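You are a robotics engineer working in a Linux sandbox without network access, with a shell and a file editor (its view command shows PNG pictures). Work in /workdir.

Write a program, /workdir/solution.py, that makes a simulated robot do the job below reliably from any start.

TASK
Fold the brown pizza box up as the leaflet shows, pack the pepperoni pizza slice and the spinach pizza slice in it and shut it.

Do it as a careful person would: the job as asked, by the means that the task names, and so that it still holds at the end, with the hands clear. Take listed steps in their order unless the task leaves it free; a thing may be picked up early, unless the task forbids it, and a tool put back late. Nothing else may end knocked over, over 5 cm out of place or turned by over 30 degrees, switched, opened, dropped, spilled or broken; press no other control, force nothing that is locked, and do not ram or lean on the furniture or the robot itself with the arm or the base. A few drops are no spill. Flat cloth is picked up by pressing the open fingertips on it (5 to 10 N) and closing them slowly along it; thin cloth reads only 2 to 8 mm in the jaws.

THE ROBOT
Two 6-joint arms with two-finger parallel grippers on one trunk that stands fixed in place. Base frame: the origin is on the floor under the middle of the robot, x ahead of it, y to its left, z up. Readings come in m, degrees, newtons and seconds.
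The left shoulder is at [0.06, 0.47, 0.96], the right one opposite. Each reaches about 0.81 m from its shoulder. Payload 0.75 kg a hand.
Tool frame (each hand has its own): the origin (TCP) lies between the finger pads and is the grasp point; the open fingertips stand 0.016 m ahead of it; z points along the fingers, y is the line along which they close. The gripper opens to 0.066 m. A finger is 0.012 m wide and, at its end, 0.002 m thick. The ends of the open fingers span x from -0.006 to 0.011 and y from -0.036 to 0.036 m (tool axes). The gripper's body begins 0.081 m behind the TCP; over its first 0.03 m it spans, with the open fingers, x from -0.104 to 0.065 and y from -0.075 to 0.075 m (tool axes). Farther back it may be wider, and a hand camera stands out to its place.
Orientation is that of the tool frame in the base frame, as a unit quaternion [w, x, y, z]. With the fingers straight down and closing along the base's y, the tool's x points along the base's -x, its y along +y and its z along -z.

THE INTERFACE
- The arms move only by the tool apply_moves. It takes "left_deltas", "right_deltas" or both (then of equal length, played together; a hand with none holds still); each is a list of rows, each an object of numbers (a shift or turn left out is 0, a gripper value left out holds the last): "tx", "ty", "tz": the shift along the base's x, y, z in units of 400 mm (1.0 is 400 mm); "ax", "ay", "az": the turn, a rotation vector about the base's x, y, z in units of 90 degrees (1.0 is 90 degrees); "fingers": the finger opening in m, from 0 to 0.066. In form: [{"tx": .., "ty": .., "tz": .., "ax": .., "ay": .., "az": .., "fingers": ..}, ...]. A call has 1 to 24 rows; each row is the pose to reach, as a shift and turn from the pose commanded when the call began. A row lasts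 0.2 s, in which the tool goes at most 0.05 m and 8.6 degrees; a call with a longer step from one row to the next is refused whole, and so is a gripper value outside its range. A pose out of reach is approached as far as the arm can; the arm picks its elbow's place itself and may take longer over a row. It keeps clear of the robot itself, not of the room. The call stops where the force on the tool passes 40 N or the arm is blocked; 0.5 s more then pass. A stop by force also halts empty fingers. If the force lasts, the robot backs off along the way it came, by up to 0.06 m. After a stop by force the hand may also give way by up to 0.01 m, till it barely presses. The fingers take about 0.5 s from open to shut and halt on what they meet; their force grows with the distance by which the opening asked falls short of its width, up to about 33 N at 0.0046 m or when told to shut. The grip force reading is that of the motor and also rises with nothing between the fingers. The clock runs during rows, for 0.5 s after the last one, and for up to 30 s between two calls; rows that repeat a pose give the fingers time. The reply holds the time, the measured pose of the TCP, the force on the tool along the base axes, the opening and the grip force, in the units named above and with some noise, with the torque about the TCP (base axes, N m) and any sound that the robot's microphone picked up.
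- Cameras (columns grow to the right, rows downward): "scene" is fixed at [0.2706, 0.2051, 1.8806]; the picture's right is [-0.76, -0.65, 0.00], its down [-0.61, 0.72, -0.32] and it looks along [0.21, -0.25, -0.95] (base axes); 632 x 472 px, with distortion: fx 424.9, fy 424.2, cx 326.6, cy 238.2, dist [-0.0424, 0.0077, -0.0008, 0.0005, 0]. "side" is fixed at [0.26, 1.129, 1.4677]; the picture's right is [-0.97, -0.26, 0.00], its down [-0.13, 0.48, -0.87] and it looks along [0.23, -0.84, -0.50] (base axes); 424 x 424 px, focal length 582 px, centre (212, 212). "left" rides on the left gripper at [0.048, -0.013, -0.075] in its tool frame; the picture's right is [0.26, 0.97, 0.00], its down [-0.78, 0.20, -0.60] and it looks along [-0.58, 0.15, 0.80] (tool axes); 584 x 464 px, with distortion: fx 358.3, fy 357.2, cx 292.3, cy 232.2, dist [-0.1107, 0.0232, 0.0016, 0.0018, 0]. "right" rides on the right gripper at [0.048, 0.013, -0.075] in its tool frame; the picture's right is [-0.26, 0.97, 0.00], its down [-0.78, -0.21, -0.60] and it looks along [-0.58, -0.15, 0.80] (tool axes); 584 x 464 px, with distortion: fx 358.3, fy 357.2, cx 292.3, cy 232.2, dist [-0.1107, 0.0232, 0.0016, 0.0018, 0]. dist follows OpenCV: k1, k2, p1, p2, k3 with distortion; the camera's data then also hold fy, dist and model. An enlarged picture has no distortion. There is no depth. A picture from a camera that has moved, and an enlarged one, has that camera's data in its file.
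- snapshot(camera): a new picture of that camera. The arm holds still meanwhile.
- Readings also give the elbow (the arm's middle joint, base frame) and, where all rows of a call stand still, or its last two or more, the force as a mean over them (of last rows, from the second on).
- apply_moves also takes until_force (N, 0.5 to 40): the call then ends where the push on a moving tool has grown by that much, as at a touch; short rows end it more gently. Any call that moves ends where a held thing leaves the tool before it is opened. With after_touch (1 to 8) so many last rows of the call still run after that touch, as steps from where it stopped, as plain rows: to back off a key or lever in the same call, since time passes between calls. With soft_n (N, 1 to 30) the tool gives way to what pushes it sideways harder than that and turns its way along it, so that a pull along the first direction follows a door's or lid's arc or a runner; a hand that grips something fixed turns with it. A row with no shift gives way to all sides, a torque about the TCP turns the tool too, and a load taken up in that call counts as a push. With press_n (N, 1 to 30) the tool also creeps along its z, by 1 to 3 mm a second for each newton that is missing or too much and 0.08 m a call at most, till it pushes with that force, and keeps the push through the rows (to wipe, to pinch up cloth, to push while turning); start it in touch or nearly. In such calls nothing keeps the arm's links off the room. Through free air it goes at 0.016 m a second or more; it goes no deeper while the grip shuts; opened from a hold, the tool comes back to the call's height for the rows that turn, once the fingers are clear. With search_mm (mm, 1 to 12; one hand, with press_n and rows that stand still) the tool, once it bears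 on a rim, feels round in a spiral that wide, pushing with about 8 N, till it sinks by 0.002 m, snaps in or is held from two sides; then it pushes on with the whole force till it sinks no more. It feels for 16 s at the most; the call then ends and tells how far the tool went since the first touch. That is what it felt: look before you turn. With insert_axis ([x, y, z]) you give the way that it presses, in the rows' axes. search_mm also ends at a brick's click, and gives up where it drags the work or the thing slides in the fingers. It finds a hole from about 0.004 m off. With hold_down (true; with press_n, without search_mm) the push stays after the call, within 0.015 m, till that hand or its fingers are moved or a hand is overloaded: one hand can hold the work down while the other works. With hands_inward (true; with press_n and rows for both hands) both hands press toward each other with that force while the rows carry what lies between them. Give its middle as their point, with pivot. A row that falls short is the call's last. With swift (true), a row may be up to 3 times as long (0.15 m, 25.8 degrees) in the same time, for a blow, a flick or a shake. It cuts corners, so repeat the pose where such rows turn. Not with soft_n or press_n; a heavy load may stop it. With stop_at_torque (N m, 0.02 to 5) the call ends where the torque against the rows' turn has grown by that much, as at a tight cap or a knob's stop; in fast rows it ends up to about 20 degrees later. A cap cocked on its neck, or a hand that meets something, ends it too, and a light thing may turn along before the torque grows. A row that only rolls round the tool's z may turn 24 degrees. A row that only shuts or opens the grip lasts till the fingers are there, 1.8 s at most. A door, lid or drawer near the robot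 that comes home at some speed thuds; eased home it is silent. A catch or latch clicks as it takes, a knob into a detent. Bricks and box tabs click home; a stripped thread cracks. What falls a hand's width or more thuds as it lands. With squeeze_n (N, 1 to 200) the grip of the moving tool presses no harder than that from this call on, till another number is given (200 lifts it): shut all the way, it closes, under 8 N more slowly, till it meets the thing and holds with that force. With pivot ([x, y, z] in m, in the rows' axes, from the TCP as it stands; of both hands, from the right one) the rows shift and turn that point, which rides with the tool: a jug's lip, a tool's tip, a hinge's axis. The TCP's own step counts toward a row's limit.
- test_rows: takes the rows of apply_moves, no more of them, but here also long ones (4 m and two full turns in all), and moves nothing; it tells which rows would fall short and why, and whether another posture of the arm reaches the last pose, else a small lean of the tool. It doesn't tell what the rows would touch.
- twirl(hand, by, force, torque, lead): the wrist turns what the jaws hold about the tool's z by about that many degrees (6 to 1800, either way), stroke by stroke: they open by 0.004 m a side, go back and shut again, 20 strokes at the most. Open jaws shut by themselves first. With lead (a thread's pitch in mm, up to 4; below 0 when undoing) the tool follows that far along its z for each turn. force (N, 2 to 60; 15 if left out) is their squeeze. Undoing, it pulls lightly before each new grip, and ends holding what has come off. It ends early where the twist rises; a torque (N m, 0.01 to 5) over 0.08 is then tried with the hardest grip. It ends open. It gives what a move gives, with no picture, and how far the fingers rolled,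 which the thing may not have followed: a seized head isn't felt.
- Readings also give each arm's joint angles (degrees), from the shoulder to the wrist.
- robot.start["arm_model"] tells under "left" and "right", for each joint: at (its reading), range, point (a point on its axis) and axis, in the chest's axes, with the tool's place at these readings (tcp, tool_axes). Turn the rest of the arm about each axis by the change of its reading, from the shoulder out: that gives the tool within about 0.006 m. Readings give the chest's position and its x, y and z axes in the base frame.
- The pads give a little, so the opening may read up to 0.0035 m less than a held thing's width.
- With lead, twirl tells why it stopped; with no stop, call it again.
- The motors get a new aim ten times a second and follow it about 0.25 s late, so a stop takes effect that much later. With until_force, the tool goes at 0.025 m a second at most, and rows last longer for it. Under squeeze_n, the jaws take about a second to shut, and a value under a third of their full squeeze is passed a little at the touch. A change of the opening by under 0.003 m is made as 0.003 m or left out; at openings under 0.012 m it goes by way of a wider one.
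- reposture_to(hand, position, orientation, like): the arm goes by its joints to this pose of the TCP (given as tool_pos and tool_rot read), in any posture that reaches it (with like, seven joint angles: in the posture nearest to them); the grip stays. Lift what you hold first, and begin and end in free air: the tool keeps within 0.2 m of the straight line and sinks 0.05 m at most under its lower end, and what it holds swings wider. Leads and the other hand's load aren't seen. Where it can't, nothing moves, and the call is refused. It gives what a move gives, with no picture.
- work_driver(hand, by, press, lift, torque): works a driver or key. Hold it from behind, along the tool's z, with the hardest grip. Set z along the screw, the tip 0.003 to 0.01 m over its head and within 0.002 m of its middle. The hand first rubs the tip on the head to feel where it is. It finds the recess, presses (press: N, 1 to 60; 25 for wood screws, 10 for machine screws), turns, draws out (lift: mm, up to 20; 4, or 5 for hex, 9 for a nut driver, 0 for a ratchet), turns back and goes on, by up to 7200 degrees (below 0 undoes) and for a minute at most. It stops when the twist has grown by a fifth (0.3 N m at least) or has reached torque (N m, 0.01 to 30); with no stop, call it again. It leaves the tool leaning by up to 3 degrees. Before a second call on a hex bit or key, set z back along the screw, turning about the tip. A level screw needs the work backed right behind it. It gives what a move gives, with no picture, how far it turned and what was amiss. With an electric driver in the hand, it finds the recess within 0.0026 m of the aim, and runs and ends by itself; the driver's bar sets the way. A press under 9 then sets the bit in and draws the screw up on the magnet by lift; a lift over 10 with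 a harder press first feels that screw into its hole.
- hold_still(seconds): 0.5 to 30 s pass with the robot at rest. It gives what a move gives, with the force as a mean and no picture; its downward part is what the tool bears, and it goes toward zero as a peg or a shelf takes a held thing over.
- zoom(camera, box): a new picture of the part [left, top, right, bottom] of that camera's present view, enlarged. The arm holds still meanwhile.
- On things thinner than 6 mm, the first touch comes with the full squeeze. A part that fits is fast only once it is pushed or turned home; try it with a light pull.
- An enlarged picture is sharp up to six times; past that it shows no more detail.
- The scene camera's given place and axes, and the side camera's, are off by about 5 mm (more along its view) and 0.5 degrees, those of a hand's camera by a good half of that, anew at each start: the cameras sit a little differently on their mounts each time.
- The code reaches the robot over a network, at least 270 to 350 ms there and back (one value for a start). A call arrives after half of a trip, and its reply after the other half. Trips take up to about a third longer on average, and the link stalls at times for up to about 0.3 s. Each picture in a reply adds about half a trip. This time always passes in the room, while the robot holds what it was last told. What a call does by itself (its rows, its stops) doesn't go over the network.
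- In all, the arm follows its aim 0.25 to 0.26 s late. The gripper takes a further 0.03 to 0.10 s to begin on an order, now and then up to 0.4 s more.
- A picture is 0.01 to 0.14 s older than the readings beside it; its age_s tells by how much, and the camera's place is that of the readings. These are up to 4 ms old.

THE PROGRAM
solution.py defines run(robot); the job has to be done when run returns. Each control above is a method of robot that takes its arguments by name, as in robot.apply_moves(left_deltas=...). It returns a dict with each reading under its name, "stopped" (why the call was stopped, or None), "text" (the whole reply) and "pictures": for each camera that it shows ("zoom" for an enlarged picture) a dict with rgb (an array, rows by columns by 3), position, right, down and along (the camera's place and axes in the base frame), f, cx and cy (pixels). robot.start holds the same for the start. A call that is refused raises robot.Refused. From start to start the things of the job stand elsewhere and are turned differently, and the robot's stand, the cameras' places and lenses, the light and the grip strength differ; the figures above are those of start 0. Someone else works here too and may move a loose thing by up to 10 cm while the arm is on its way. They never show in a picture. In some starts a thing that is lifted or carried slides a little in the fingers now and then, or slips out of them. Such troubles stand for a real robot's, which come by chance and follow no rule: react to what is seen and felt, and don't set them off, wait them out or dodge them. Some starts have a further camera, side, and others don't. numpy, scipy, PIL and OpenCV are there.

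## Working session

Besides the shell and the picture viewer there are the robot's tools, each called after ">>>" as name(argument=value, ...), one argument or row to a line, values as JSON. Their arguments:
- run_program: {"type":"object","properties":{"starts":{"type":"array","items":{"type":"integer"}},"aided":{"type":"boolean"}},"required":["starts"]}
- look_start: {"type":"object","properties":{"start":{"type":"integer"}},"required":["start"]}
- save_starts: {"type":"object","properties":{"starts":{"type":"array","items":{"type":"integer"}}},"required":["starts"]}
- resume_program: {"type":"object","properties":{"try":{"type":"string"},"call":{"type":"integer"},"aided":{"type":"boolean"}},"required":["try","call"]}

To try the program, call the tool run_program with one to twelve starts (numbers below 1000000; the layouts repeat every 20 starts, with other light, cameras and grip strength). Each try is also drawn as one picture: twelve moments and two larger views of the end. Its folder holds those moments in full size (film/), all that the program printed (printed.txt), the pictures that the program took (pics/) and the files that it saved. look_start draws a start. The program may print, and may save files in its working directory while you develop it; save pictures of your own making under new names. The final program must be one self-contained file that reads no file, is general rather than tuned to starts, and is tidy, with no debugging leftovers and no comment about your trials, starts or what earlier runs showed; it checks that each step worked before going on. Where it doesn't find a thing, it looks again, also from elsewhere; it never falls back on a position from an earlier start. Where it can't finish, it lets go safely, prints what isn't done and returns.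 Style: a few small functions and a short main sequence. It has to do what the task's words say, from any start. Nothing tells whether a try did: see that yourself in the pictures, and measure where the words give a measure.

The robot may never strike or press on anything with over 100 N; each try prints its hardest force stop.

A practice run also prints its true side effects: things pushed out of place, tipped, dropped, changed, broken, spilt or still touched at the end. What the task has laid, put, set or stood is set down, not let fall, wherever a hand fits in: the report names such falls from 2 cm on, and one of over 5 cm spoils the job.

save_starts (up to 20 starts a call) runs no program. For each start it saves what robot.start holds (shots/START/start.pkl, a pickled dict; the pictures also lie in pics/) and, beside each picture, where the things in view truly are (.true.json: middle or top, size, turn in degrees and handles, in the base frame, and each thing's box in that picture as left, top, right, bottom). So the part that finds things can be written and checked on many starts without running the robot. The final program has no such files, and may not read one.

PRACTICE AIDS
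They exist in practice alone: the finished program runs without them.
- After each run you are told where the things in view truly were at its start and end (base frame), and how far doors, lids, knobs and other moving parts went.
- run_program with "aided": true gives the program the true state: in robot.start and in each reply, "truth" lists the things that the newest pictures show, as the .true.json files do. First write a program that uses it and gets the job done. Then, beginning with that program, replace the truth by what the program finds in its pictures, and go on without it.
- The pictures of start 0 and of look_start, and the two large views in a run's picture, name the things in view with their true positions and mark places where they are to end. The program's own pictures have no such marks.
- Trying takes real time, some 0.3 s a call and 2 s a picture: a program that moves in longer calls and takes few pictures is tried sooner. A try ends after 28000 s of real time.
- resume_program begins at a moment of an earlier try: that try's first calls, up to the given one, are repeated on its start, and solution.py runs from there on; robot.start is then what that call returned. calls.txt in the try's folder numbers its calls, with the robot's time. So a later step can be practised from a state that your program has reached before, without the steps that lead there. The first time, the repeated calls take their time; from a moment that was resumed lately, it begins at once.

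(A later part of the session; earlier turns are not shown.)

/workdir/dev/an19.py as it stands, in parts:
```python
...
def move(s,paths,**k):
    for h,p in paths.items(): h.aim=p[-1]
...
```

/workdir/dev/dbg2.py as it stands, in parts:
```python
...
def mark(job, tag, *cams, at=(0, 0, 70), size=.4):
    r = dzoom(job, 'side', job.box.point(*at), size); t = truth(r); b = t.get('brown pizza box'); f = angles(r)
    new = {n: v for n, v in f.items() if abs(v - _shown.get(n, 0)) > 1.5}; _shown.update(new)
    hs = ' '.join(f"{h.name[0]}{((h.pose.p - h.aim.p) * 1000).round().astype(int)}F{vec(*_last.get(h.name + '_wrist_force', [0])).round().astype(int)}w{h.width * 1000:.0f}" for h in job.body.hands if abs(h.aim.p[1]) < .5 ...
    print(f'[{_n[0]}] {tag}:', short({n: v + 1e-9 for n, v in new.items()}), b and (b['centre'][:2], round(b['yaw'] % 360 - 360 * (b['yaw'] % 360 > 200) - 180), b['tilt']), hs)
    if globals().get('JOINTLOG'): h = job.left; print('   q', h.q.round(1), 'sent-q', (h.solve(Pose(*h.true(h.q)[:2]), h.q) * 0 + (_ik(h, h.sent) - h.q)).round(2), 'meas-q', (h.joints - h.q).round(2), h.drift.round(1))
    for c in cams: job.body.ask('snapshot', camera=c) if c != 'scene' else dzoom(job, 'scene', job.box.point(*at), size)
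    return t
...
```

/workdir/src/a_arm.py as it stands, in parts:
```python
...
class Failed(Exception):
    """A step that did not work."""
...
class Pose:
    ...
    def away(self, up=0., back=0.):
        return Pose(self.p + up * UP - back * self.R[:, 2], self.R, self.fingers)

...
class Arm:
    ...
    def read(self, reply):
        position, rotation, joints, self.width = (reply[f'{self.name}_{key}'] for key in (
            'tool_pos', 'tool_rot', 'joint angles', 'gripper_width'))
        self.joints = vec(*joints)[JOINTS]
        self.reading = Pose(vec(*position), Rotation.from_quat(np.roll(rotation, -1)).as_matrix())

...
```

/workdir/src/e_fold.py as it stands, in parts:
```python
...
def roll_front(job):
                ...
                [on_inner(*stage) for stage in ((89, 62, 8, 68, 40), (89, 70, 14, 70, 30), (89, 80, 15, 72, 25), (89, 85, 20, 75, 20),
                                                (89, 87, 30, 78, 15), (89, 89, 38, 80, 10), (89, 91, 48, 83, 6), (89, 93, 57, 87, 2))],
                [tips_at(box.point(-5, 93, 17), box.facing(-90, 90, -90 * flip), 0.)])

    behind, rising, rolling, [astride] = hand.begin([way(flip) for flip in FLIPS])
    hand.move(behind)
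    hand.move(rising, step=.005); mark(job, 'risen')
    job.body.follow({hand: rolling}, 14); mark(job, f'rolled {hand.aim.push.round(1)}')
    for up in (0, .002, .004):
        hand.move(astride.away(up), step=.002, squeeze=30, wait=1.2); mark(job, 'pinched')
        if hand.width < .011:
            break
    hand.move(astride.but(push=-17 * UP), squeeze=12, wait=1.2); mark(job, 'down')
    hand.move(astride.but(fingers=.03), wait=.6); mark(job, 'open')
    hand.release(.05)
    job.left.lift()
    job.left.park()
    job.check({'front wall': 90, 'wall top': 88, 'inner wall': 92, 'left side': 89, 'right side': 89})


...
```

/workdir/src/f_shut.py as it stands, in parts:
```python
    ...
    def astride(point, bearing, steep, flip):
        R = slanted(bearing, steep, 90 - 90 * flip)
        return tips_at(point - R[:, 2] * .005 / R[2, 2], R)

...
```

```bash
cd /workdir && cat src/f_shut.py src/g_main.py; for f in dev/mk2.sh dev/full.py dev/r.sh dev/dbg2.py dev/fm.py dev/l.sh; do echo "=== $f"; cat $f; done
```

```text
# ---------------------------------------------------------------- packing and shutting

def topping(view, piece):
    """What lies on a slice, by its colours beside that of the cheese."""
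    spots = vec(*[piece.point(x, y, SLICE[2] * 1000) for x in range(-38, 39, 2) for y in range(-16, 17, 2)])
    r, g, _ = (sample(channel, view.project(spots), 1) for channel in view.rgb)
    hue = np.log(g / r) - np.median(np.log(g / r)[r + g >= np.percentile(r + g, 75)])
    return 'spinach' if (hue > .12).mean() > .1 else 'pepperoni' if (hue < -.35).mean() > .15 else None


def find_slice(job, kind):
    """Seeks a slice, first to the right of the box and then all over the table."""
    for y, reach in ((-.15, .3), (-.15, .3), (0, .55)):
        view = job.overhead(vec(job.edge + .2, y, TABLE), 2 * reach)
        for _ in range(4):
            piece = search(view, Slice(job.edge + .2, y, 0, BOARD), reach, range(-90, 90, 5))
            piece, share = refine(view, piece, reaches=(4, 3, 2)); seen(job, topping(view, piece), piece, share, ())
            if share > .5 and topping(view, piece) == kind:
                round_it = vec(*[piece.point(x, y) for x in range(-50, 51, 10) for y in (-34, 34)])
                on_table = np.median(sample(view.green, view.project(round_it))) > .25
                return refine(view, replace(piece, z=TABLE))[0] if on_table else piece
            cv2.fillConvexPoly(view.robot, view.project(piece.solids()[0]).astype('i4'), 1)
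        job.park()
    raise Failed(f'the {kind} slice is not to be seen')


def pack(job, kind, Y):
    """Lays a slice across the box, Y mm from its middle."""
    def astride(point, bearing, steep, flip):
        R = slanted(bearing, steep, 90 - 90 * flip)
        return tips_at(point - R[:, 2] * .005 / R[2, 2], R)

    def way(*how):
        take, put = astride(piece.point(z=10), piece.yaw, *how), astride(job.box.point(0, Y, 14), job.box.yaw + 180, *how)
        return [take.away(.06).but(fingers=OPEN)], [take], [take.away(.06), put.away(.07)], [put]

    bring(job, .068, .037, -160)
    job.park()
    hand, piece = job.right, find_slice(job, kind)
    above, [take], carry, put = hand.begin([way(steep, flip) for steep in (75, 62, 50) for flip in FLIPS])
    hand.move(above, wait=.2)
    near, share = locate(job.through(hand), piece, .03); seen(job, 'hand', near, share, ())
    if share < .4 or near.off(piece) > .02:
        raise Failed(f'the {kind} slice has been moved')
    Q = turn_z(near.yaw - piece.yaw)
    take = Pose(near.point() + Q @ (take.p - piece.point()), Q @ take.R)
    hand.move([take.away(.03), take], step=.015)
    hand.grip(0, squeeze=4, wait=1.6); mark(job, 'gripped')
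    hand.move(take.away(.06), step=.015)
    hand.move(carry[1])
    hand.move(put, step=.012); mark(job, 'put')
    hand.grip(.062)
    hand.lift()


def at_lid(box, total, point, pitch, lean, roll):
    """A point of the swung lid (mm: across, from its hinge, inward), and tool axes that are turned from its normal."""
    box, (X, along, depth) = box.swung(total), point
    return box.on('lid', X, -144.8 - along, depth), box.place('lid')[0] @ turn([-pitch, 0, 0]) @ turn([0, lean, 0]) @ turn_z(roll)


def far_way(box, flip):
    """Shut fingers swing the lid over, go round its far wing and press that in by its free edge."""
    def pose(total, X, depth):
        pitch, lean = np.clip(total - 40, 15, np.interp(total, (120, 157), (30, 45))) + 90 - total, np.interp(total, (60, 120), (0, 22))
        return tips_at(*at_lid(box, total, (X, 138, depth), pitch, lean, 90 - 90 * flip), 0.)

    rest = box.angle('back wall') + box.angle('lid')
    under = pose(rest, -60, -25)
    return ([under.away(back=.06), under] + [pose(total, -60, -4) for total in np.linspace(rest, 120, 7)],
            [pose(120, X, depth) for X, depth in ((-60, -15), (-118, -5), (-116, 25), (-112, 49))],
            [pose(total, -89, 49) for total in LOWERING], [pose(LOWERING[-1], -104, 45)])


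def near_way(box, flip):
    """One finger holds the lid down all along, while the other presses in the near wing and then the flap."""
    def pose(total, X, along, depth=-4, pitch=52, roll=30, opening=OPEN):
        lean = -min(15, (90 - roll) / 2)
        return tips_at(*at_lid(box, total, (X, along, depth), pitch, lean, -roll - 90 * flip), opening, -flip)

    low, beside = LOWERING[-1], pose(120, 124, 105, -16)
    return ([beside.but(p=beside.p + turn_z(box.yaw) @ vec(0, .08, 0)), beside, pose(120, 60, 105, -16), pose(120, 60, 105)],
            [pose(total, 35, 105) for total in LOWERING], [pose(low, 56, 105)],
            [pose(low, 62, 168, -6), pose(157, 62, 168, -6), pose(157, 62, 168, -6, 37, 90), pose(157, 15, 168, -6, 37, 90)],
            [pose(total, 15, along, -4, 37, 90, .042) for total, along in ((157, 168), (157, 154), (157, 141), (163, 141), (169, 141), (173, 141))] +
            [pose(174, 15, 143, -3, 20, 90, .045), pose(177, 15, 150, -2, 5, 90, .055), pose(180, 15, 150, 0, 0, 90, .055)])


LOWERING = 120, 128, 136, 143, 149


def tuck_wings(job, far, near):
    """Clasps the lid by its wings, as hard as it takes to fold them in, and lowers it so that they go inside the side walls."""
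    left, right, across = job.left, job.right, turn_z(job.box.yaw)[:, 0]

    def clasp(stages, force):
        downs = [2 * job.box.swung(total).place('lid')[0][:, 2] for total in LOWERING]
        job.body.move({left: [far[i].but(push=force * across) for i in stages],
                       right: [near[i].but(push=downs[i] - force * across) for i in stages]}, step=.005, wait=.4)
        return (right.pose.p - right.aim.p - left.pose.p + left.aim.p) @ across

    for force in (4, 5.5, 7, 8.5):
        if clasp([0], force) < .004:
            break
    for i in range(1, len(LOWERING)):
        clasp([i], force)


def shut(job):
    """Swings the lid over, tucks the wings and the flap in, and presses it home."""
    box, left, right = job.look('back wall', 'lid'), job.left, job.right
    hold_ridge(job)
    swing, round_wing, far, off_far = left.begin([far_way(box, flip) for flip in FLIPS])
    left.move(swing, step=.02, wait=.4); mark(job, 'swung')
    right.move([right.aim.away(), right.aim.away(.02, .06).but(fingers=0), right.aim.away(.02, .12).but(fingers=0)])
    astride, near, off_near, round_flap, home = right.begin([near_way(box, flip) for flip in FLIPS])
    right.move(astride, step=.015)
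    left.move(round_wing, step=.015); mark(job, 'beside')
    tuck_wings(job, far, near); mark(job, f'clasped {left.aim.push.round(1)}')
    job.body.move({left: off_far, right: off_near}, step=.004, degrees=3); mark(job, 'unclasped')
    left.release(0)
    [brace] = left.begin([[[tips_at(box.point(15, Y, z), box.facing(90, 50, roll), .06) for Y, z in ((-135, 90), (-125, 41), (-98, 41))]]
                          for roll in (0, 180)])
    left.move(brace, step=.015)
    right.move(round_flap, step=.01, degrees=4); mark(job, 'round')
    job.body.follow({left: brace[-1:] * len(home), right: home}, 10); mark(job, 'home')
    right.lift()
    left.release(.06)
    job.box = box.swung(179)


# ---------------------------------------------------------------- the job

def let_go(job):
    """Eases both hands off whatever they touch, and takes them out of the way."""
    for hand in job.body.hands:
        hand.restart(hand.width)
        if hand.aim.p[2] < TABLE + .25:
            hand.release(max(.03, min(hand.width + .01, OPEN)))
    job.park()


def attempt(job, step, *details):
    """Tries a step up to three times; after a miss the hands let go and the step looks anew."""
    for tries_left in (2, 1, 0):
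        try:
            return step(job, *details)
        except Failed as failure:
            print(f'{step.__name__}: {failure}')
            let_go(job)
            if not tries_left:
                raise


STEPS = [(fold_side, 'right'), (fold_side, 'left'),
         *[(fold_ear, side, end) for side in SIDES for end in ('front', 'back')],
         (crease_front,), (roll_front,), (lock_front,), (raise_back,), (crease_lid,),
         (pack, 'pepperoni', -43), (pack, 'spinach', 27), (shut,)]
=== dev/mk2.sh
#!/bin/bash
# mk2.sh [-s RUN state] [exp.py] -> solution.py with the debug layer
cd /workdir; blob=""
if [ "$1" = "-s" ]; then f=$(ls runs/$2*/$3.pkl | tail -1); blob=$(python3 -c "import base64,zlib;print('BLOB='+repr(base64.b64encode(zlib.compress(open('$f','rb').read())).decode()))"); shift 3; fi
( cat src/*.py dev/dbg2.py; echo "$blob"; for f in "$@"; do cat $f; done ) > solution.py; python3 -m py_compile solution.py
=== dev/full.py
def run(robot): go(Job(robot))
=== dev/r.sh
#!/bin/bash
# r.sh RUN first last [extra files] : build a resume program from saved state s<first>
cd /workdir; run=$1; a=$2; b=$3; shift 3
echo "def run(robot):
    job=restore(robot,BLOB); globals().get('_job',[]).append(job); go(job,$a,$b,restored=True)" > /tmp/res.py
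dev/mk2.sh -s $run s$a "$@" /tmp/res.py; grep -h "SAVED s$a " runs/$run*/log.txt; grep -c . runs/$run*/calls.txt; tail -1 runs/$run*/log.txt | cut -c1-10
=== dev/dbg2.py

# ================= debug layer
import json, pickle, builtins, base64, zlib, time
np.set_printoptions(precision=3, suppress=True, linewidth=200)
_log = open('log.txt', 'w'); _n = [0]; _last = {}
def print(*a): builtins.print(*a, file=_log, flush=True)
def _key(n): return {'lid flap': 'flap'}.get(n, n).replace('lid wing', 'wing')
def truth(r): return {_key(t['name'].replace('brown pizza box ', '')): t for t in r.get('truth', [])}
def angles(r): return {n: t['now'] for n, t in truth(r).items() if 'now' in t}
def short(f): return ' '.join(f"{''.join(w[0] for w in n.split())}={v:.0f}" for n, v in sorted(f.items()) if abs(v) > 2)
_ask = Body.ask
def ask(self, control, **k):
    _n[0] += 1; r = _ask(self, control, **k)
    if 'left_tool_pos' in r: _last.update(r)
    _last['reply'] = r
    if r.get('stopped'): print('STOP', _n[0], r['stopped'])
    if 'heard' in r['text']: print('HEARD', _n[0], re.findall('heard:.*', r['text']))
    return r
Body.ask = ask
def dzoom(job, cam, p, size):
    pics = job.body.robot.start['pictures'] | _cams; cam = cam if cam in pics else 'scene'; pic = pics[cam]
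    d = vec(*p) - pic['position']; z = d @ pic['along']
    u = pic['cx'] + pic['f'] * (d @ pic['right']) / z; v = pic['cy'] + pic['f'] * (d @ pic['down']) / z
    H, W = (424, 424) if cam == 'side' else (472, 632); w = min(pic['f'] * size / z / 2, W / 2); h = w * H / W
    u = np.clip(u, w, W - w); v = np.clip(v, h, H - h)
    return job.body.ask('zoom', camera=cam, box=[int(u - w), int(v - h), int(u + w), int(v + h)])
_cams = {}; _shown = {}
def mark(job, tag, *cams, at=(0, 0, 70), size=.4):
    r = dzoom(job, 'side', job.box.point(*at), size); t = truth(r); b = t.get('brown pizza box'); f = angles(r)
    new = {n: v for n, v in f.items() if abs(v - _shown.get(n, 0)) > 1.5}; _shown.update(new)
    hs = ' '.join(f"{h.name[0]}{((h.pose.p - h.aim.p) * 1000).round().astype(int)}F{vec(*_last.get(h.name + '_wrist_force', [0])).round().astype(int)}w{h.width * 1000:.0f}" for h in job.body.hands if abs(h.aim.p[1]) < .55)
    print(f'[{_n[0]}] {tag}:', short({n: v + 1e-9 for n, v in new.items()}), b and (b['centre'][:2], round(b['yaw'] % 360 - 360 * (b['yaw'] % 360 > 200) - 180), b['tilt']), hs)
    if globals().get('JOINTLOG'): h = job.left; print('   q', h.q.round(1), 'sent-q', (h.solve(Pose(*h.true(h.q)[:2]), h.q) * 0 + (_ik(h, h.sent) - h.q)).round(2), 'meas-q', (h.joints - h.q).round(2), h.drift.round(1))
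    for c in cams: job.body.ask('snapshot', camera=c) if c != 'scene' else dzoom(job, 'scene', job.box.point(*at), size)
    return t
def true_look(job):
    r = dzoom(job, 'scene', job.box.point(0, -60, 20), .8); t = truth(r); b = t.get('brown pizza box')
    if b: job.box = job.box.at(*b['centre'][:2], job.box.yaw + (b['yaw'] - job.box.yaw) % 360 - 180)
    return t
def save(job, name):
    robot, job.body.robot = job.body.robot, None
    def plain(o):
        if isinstance(o, (Job, Body, Hand, Pose, Thing, View)) or type(o).__name__ == 'Eyes':
            if id(o) not in seen: seen[id(o)] = None; seen[id(o)] = type(o).__name__, {k: plain(v) for k, v in o.__dict__.items() if not (isinstance(o, View) and k in ('rgb', 'green', 'robot'))}
            return {'ref': id(o)}
        if isinstance(o, (list, tuple)): return type(o)(plain(v) for v in o)
        if isinstance(o, dict): return {k: plain(v) for k, v in o.items()}
        return o
    seen = {}; root = plain(job); job.body.robot = robot
    cams = {n: {k: v for k, v in p.items() if k != 'rgb'} for n, p in (robot.start['pictures'] | _cams).items()}
    pickle.dump((root, seen, cams), open(f'{name}.pkl', 'wb')); print('SAVED', name, 'at call', _n[0])
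def restore(robot, blob):
    root, seen, cams = pickle.loads(zlib.decompress(base64.b64decode(blob))); _cams.update(cams)
    objs = {i: object.__new__(globals()[c]) for i, (c, _) in seen.items()}
    def real(o):
        if isinstance(o, dict): return objs[o['ref']] if list(o) == ['ref'] else {k: real(v) for k, v in o.items()}
        return type(o)(real(v) for v in o) if isinstance(o, (list, tuple)) else o
    for i, (_, d) in seen.items(): objs[i].__dict__.update(real(d))
    job = real(root); job.body.robot = robot; job.scene.size = vec(632, 472)
    return job
def _ik(h, pose):
    f, h.flaws = h.flaws, np.zeros(17); q = h.solve(pose, h.q); h.flaws = f; return h.q * np.nan if q is None else q
_looks = []
def seen(job, tag, thing, share, folds):
    r = _last['reply']; t = truth(r); s = ''
    if isinstance(thing, Box): b = t.get('brown pizza box'); s = b and f"d={(vec(thing.x, thing.y) - b['centre'][:2]).round(4) * 1000} {(thing.yaw - b['yaw']) % 360 - 180:.1f}"
    else:
        c = [v for n, v in t.items() if 'slice' in n]
        if c: b = min(c, key=lambda v: np.hypot(v['centre'][0] - thing.x, v['centre'][1] - thing.y)); s = f"d={(vec(thing.x, thing.y) - b['centre'][:2]).round(4) * 1000} {(thing.yaw - b['yaw']) % 180 - 90:.1f}"
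    f = angles(r); fs = ' '.join(f"{p}={thing.angle(p):.0f}/{f.get(p, np.nan):.0f}" for p in folds)
    print(f'[{_n[0]}]   {tag} ({thing.x:.3f},{thing.y:.3f},{thing.yaw:.0f}) {share:.2f} {s} {fs}')
    pic = dict(list(r['pictures'].values())[0]); pic['rgb'] = cv2.imencode('.png', np.ascontiguousarray(pic['rgb']))[1]
    _looks.append(dict(n=_n[0], tag=tag, pic=pic, p=job.scene.p, Q=job.scene_turn, before=job.box.__dict__, after=thing.__dict__, share=share, folds=folds, truth=t))
def go(job, first=0, last=99, stop=True, restored=False):
    try:
        if not restored: survey(job); print('edge', job.edge)
        for i, (step, *details) in enumerate(STEPS):
            if first <= i <= last:
                save(job, f's{i}'); print('==', i, step.__name__, *details)
                step(job, *details) if stop else attempt(job, step, *details)
        job.park(); mark(job, 'end', 'scene')
    except Failed as e:
        print('FAILED', e); mark(job, 'failed', 'scene')
    finally:
        pickle.dump(_looks, open('looks.pkl', 'wb'))
=== dev/fm.py
_follow = Body.follow; _job = []
def follow(self, paths, force):
    for aims in zip(*paths.values()):
        _follow(self, {h: [a] for h, a in zip(paths, aims)}, force); mark(_job[0], f'   {list(paths)[-1].aim.push.round(1)}', at=(0, 90, 40), size=.3)
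Body.follow = follow
=== dev/l.sh
#!/bin/bash
cd /workdir; d=$(ls -dt runs/* | head -1); f=$(find $d -name log.txt); if [ -n "$1" ]; then sed -E "s/ ($1)=[-0-9.]+//g" $f; else cat $f; fi
```

```bash
cd /workdir; ls runs | tail -8; cat runs/067*/log.txt
```

```text
060_start12
061_start12
062_start12
063_start12
064_start12
065_start12
066_start12
067_start12
SAVED s7 at call 0
== 7 roll_front
[1]   look (0.404,0.082,-186) 0.92 d=[ 3.  -5.1] -0.3 
[4]   confirm (0.404,0.082,-186) 0.90 d=[ 2.8 -5.2] -0.3 
[10] risen: fw=82 iw=3 lbe=90 lfe=89 ls=83 rbe=90 rfe=88 rs=83 wt=58 ([0.401, 0.087], -186, 0) l[ 0  1 -1]F[ 2 -1 16]w45 r[ 4 -2  1]F[ -7 -10   3]w66
[29] rolled [ 0.8 -3.  -2. ]: fw=89 iw=53 lfe=90 ls=92 rfe=91 rs=92 wt=98 ([0.401, 0.087], -186, 0) l[ 0  1 -1]F[ 1  0 15]w45 r[-1  0 -1]F[-9 -8  5]w28
[31] pinched: iw=65 wt=95 ([0.401, 0.087], -186, 0) l[-1  0 -1]F[ 0  0 15]w45 r[-2  6  2]F[-7 -8  1]w20
[33] pinched: iw=79 wt=86 ([0.401, 0.087], -186, 0) l[-1  0 -1]F[ 0 -1 16]w45 r[-2  5  2]F[ 0  2 -4]w18
[35] pinched: iw=110 ls=88 rs=88 wt=71 ([0.401, 0.087], -186, 0) l[ 0  1 -1]F[ 1  1 16]w45 r[0 1 1]F[ 5  8 -8]w8
HEARD 36 ['heard: click, click']
[37] down: iw=97 wt=83 ([0.401, 0.087], -186, 0) l[-1  1 -1]F[ 1 -1 14]w45 r[ -2   1 -11]F[ 8 11 13]w9
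[39] open:  ([0.401, 0.087], -186, 0) l[ 0  1 -1]F[ 1  0 15]w45 r[ -1  -2 -10]F[ 3  3 -2]w30
[45]   look (0.404,0.082,-186) 0.94 d=[ 2.8 -4.9] -0.1 front wall=89/89
SAVED s8 at call 45
== 8 lock_front
[46]   look (0.404,0.082,-186) 0.94 d=[ 2.9 -4.7] -0.2 
[50]   confirm (0.404,0.082,-186) 0.95 d=[ 2.8 -4.6] -0.2 
[52] pressed: iw=94 ([0.401, 0.087], -186, 0) r[ 0  0 -1]F[ 6  9 17]w50
[54] pressed: iw=89 wt=91 ([0.401, 0.087], -186, 1) r[ 0 -1 -2]F[-5 -6 22]w50
SAVED s9 at call 55
== 9 raise_back
[56]   look (0.404,0.082,-186) 0.96 d=[ 2.6 -5.3] -0.2 
[59]   confirm (0.404,0.082,-186) 0.95 d=[ 2.6 -5.3] -0.2 
[65]   look (0.406,0.085,-181) 0.95 d=[ 2.5 -5.1] -0.6 
[69]   confirm (0.406,0.085,-181) 0.95 d=[ 2.4 -5.1] -0.6 
[76] up: l=43 ([0.404, 0.09], -180, 2) l[2 0 0]F[-4  7  1]w66 r[ 2 -2  1]F[-1 -2 21]w60
[78]   look (0.407,0.084,-181) 0.97 d=[ 3.5 -5.9] -0.6 back wall=45/nan
SAVED s10 at call 78
== 10 crease_lid
[79]   look (0.407,0.084,-181) 0.97 d=[ 3.  -5.9] -0.6 back wall=45/nan lid=18/20
[82]   confirm (0.407,0.085,-181) 0.96 d=[ 2.9 -4.6] -0.6 
[87] bent: f=-8 lw=113 l=18 ([0.404, 0.09], -180, 0) l[-1  0  0]F[-8  4 -1]w2 r[ 2 -1  1]F[ 1  0 21]w60
[91]   look (0.407,0.085,-181) 0.97 d=[ 3. -5.] -0.8 back wall=43/nan lid=16/18 left wing=70/65
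[92]   look (0.407,0.085,-181) 0.98 d=[ 3.1 -4.8] -0.7 back wall=44/nan lid=16/18
[96]   confirm (0.407,0.085,-181) 0.97 d=[ 2.7 -4.7] -0.8 
[101] bent: lw=65 rw=113 ([0.404, 0.09], -180, 1) l[0 0 1]F[11 -2 -2]w2 r[ 2 -1  1]F[ 0  0 21]w60
[105]   look (0.407,0.085,-181) 0.98 d=[ 3.3 -4.9] -0.8 back wall=44/nan lid=15/17 right wing=67/65
[106]   look (0.407,0.085,-181) 0.97 d=[ 3.3 -5.1] -0.8 back wall=44/nan lid=15/17
[110]   confirm (0.407,0.085,-181) 0.98 d=[ 3.3 -4.8] -0.8 
[115] bent: bw=39 f=119 l=21 rw=65 ([0.404, 0.09], -180, 0) l[-1 -1 -1]F[-4  5  3]w2 r[ 2 -1  1]F[ 0 -1 21]w60
[119]   look (0.407,0.086,-181) 0.86 d=[ 3.2 -4.4] -0.8 back wall=40/nan lid=19/20 flap=82/68
[122]   look (0.407,0.084,-181) 0.97 d=[ 3.5 -5.6] -0.7 back wall=42/39 lid=16/20
SAVED s11 at call 122
== 11 pack pepperoni -43
[123]   look (0.407,0.084,-181) 0.97 d=[ 3.5 -5.5] -0.7 
[127]   confirm (0.407,0.085,-181) 0.94 d=[ 3.3 -5.5] -0.7 
[133]   look (0.421,0.036,-160) 0.94 d=[ 1.4 -3.1] -0.1 
[136]   pepperoni (0.535,-0.282,10) 0.91 d=[-2.4 -1.3] -0.0 
[139]   hand (0.545,-0.284,10) 0.79 d=[ 8.2 -2.6] -0.3 
[142] gripped: f=69 iw=91 wt=88 ([0.42, 0.039], -160, 0) r[3 1 2]F[-6 -3  2]w46
[146] put: l=19 ([0.42, 0.039], -160, 0) r[-1  1  0]F[ -7 -13   4]w46
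SAVED s12 at call 148
== 12 pack spinach 27
[149]   look (0.422,0.036,-160) 0.92 d=[ 1.5 -3.5] -0.1 
[152]   pepperoni (0.392,0.073,20) 0.93 d=[ 0.6 -5.4] -0.7 
[152]   spinach (0.668,-0.266,3) 0.93 d=[-4.1 -2.5] -0.3 
[155]   hand (0.668,-0.270,3) 0.70 d=[-4.5 -6.2] -0.3 
[158] gripped:  ([0.42, 0.039], -160, 0) r[ 1 -1  0]F[-2 -1  5]w46
[162] put:  ([0.42, 0.039], -160, 0) r[-2  1 -1]F[-7 -9  5]w46
SAVED s13 at call 164
== 13 shut
[165]   look (0.422,0.034,-160) 0.87 d=[ 3.  -4.2] -0.1 back wall=43/38 lid=14/19
[169]   confirm (0.422,0.034,-160) 0.98 d=[ 3.2 -4.2] -0.0 
[174] swung: l=32 ([0.419, 0.039], -160, 0) l[1 1 0]F[-10   5   2]w0 r[1 0 1]F[-1 -2 22]w59
[179] beside: bw=86 ([0.419, 0.039], -160, 0) l[0 0 0]F[-12   6   3]w0 r[-1  1  2]F[ 6 17  0]w66
[185] clasped [-3.8 -1.4 -0. ]: lw=96 l=55 rw=103 ([0.42, 0.037], -154, 0) l[-3 -1 -1]F[-10   9   3]w0 r[4 0 4]F[ 5 10 -1]w66
[187] unclasped: lw=87 rw=87 ([0.415, 0.034], -154, 0) l[ 0  1 -1]F[-8  5  2]w0 r[1 1 3]F[ 7 10 -2]w66
[195] round: bw=91 l=63 ([0.423, 0.031], -148, 0) l[ 2 -1  1]F[-4  3  3]w60 r[-1  1  0]F[-10  -9   0]w66
[216] home: f=90 l=90 ([0.434, 0.039], -159, 0) l[ 0 -1  1]F[-1  0  1]w60 r[ 2 -2  1]F[-11 -14   4]w55
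[224] end:  ([0.434, 0.039], -159, 0) 
```

```bash
cd /workdir && python3 - <<'E'
import re
s=open('src/e_fold.py').read()
s=s.replace("""    for up in (0, .002, .004):
        hand.move(astride.away(up), step=.002, squeeze=30, wait=1.2); mark(job, 'pinched')
        if hand.width < .011:
            break
""","""    for up in (.002, .004, .006, .008, .01):
        hand.move(astride.away(up), step=.002, squeeze=30, wait=1.2); mark(job, 'pinched')
        if hand.width < .011:
            break
    else:
        raise Failed('the inner wall does not go down')
""")
open('src/e_fold.py','w').write(s)
E
dev/mk2.sh dev/full.py
```

```text
(no output)
```

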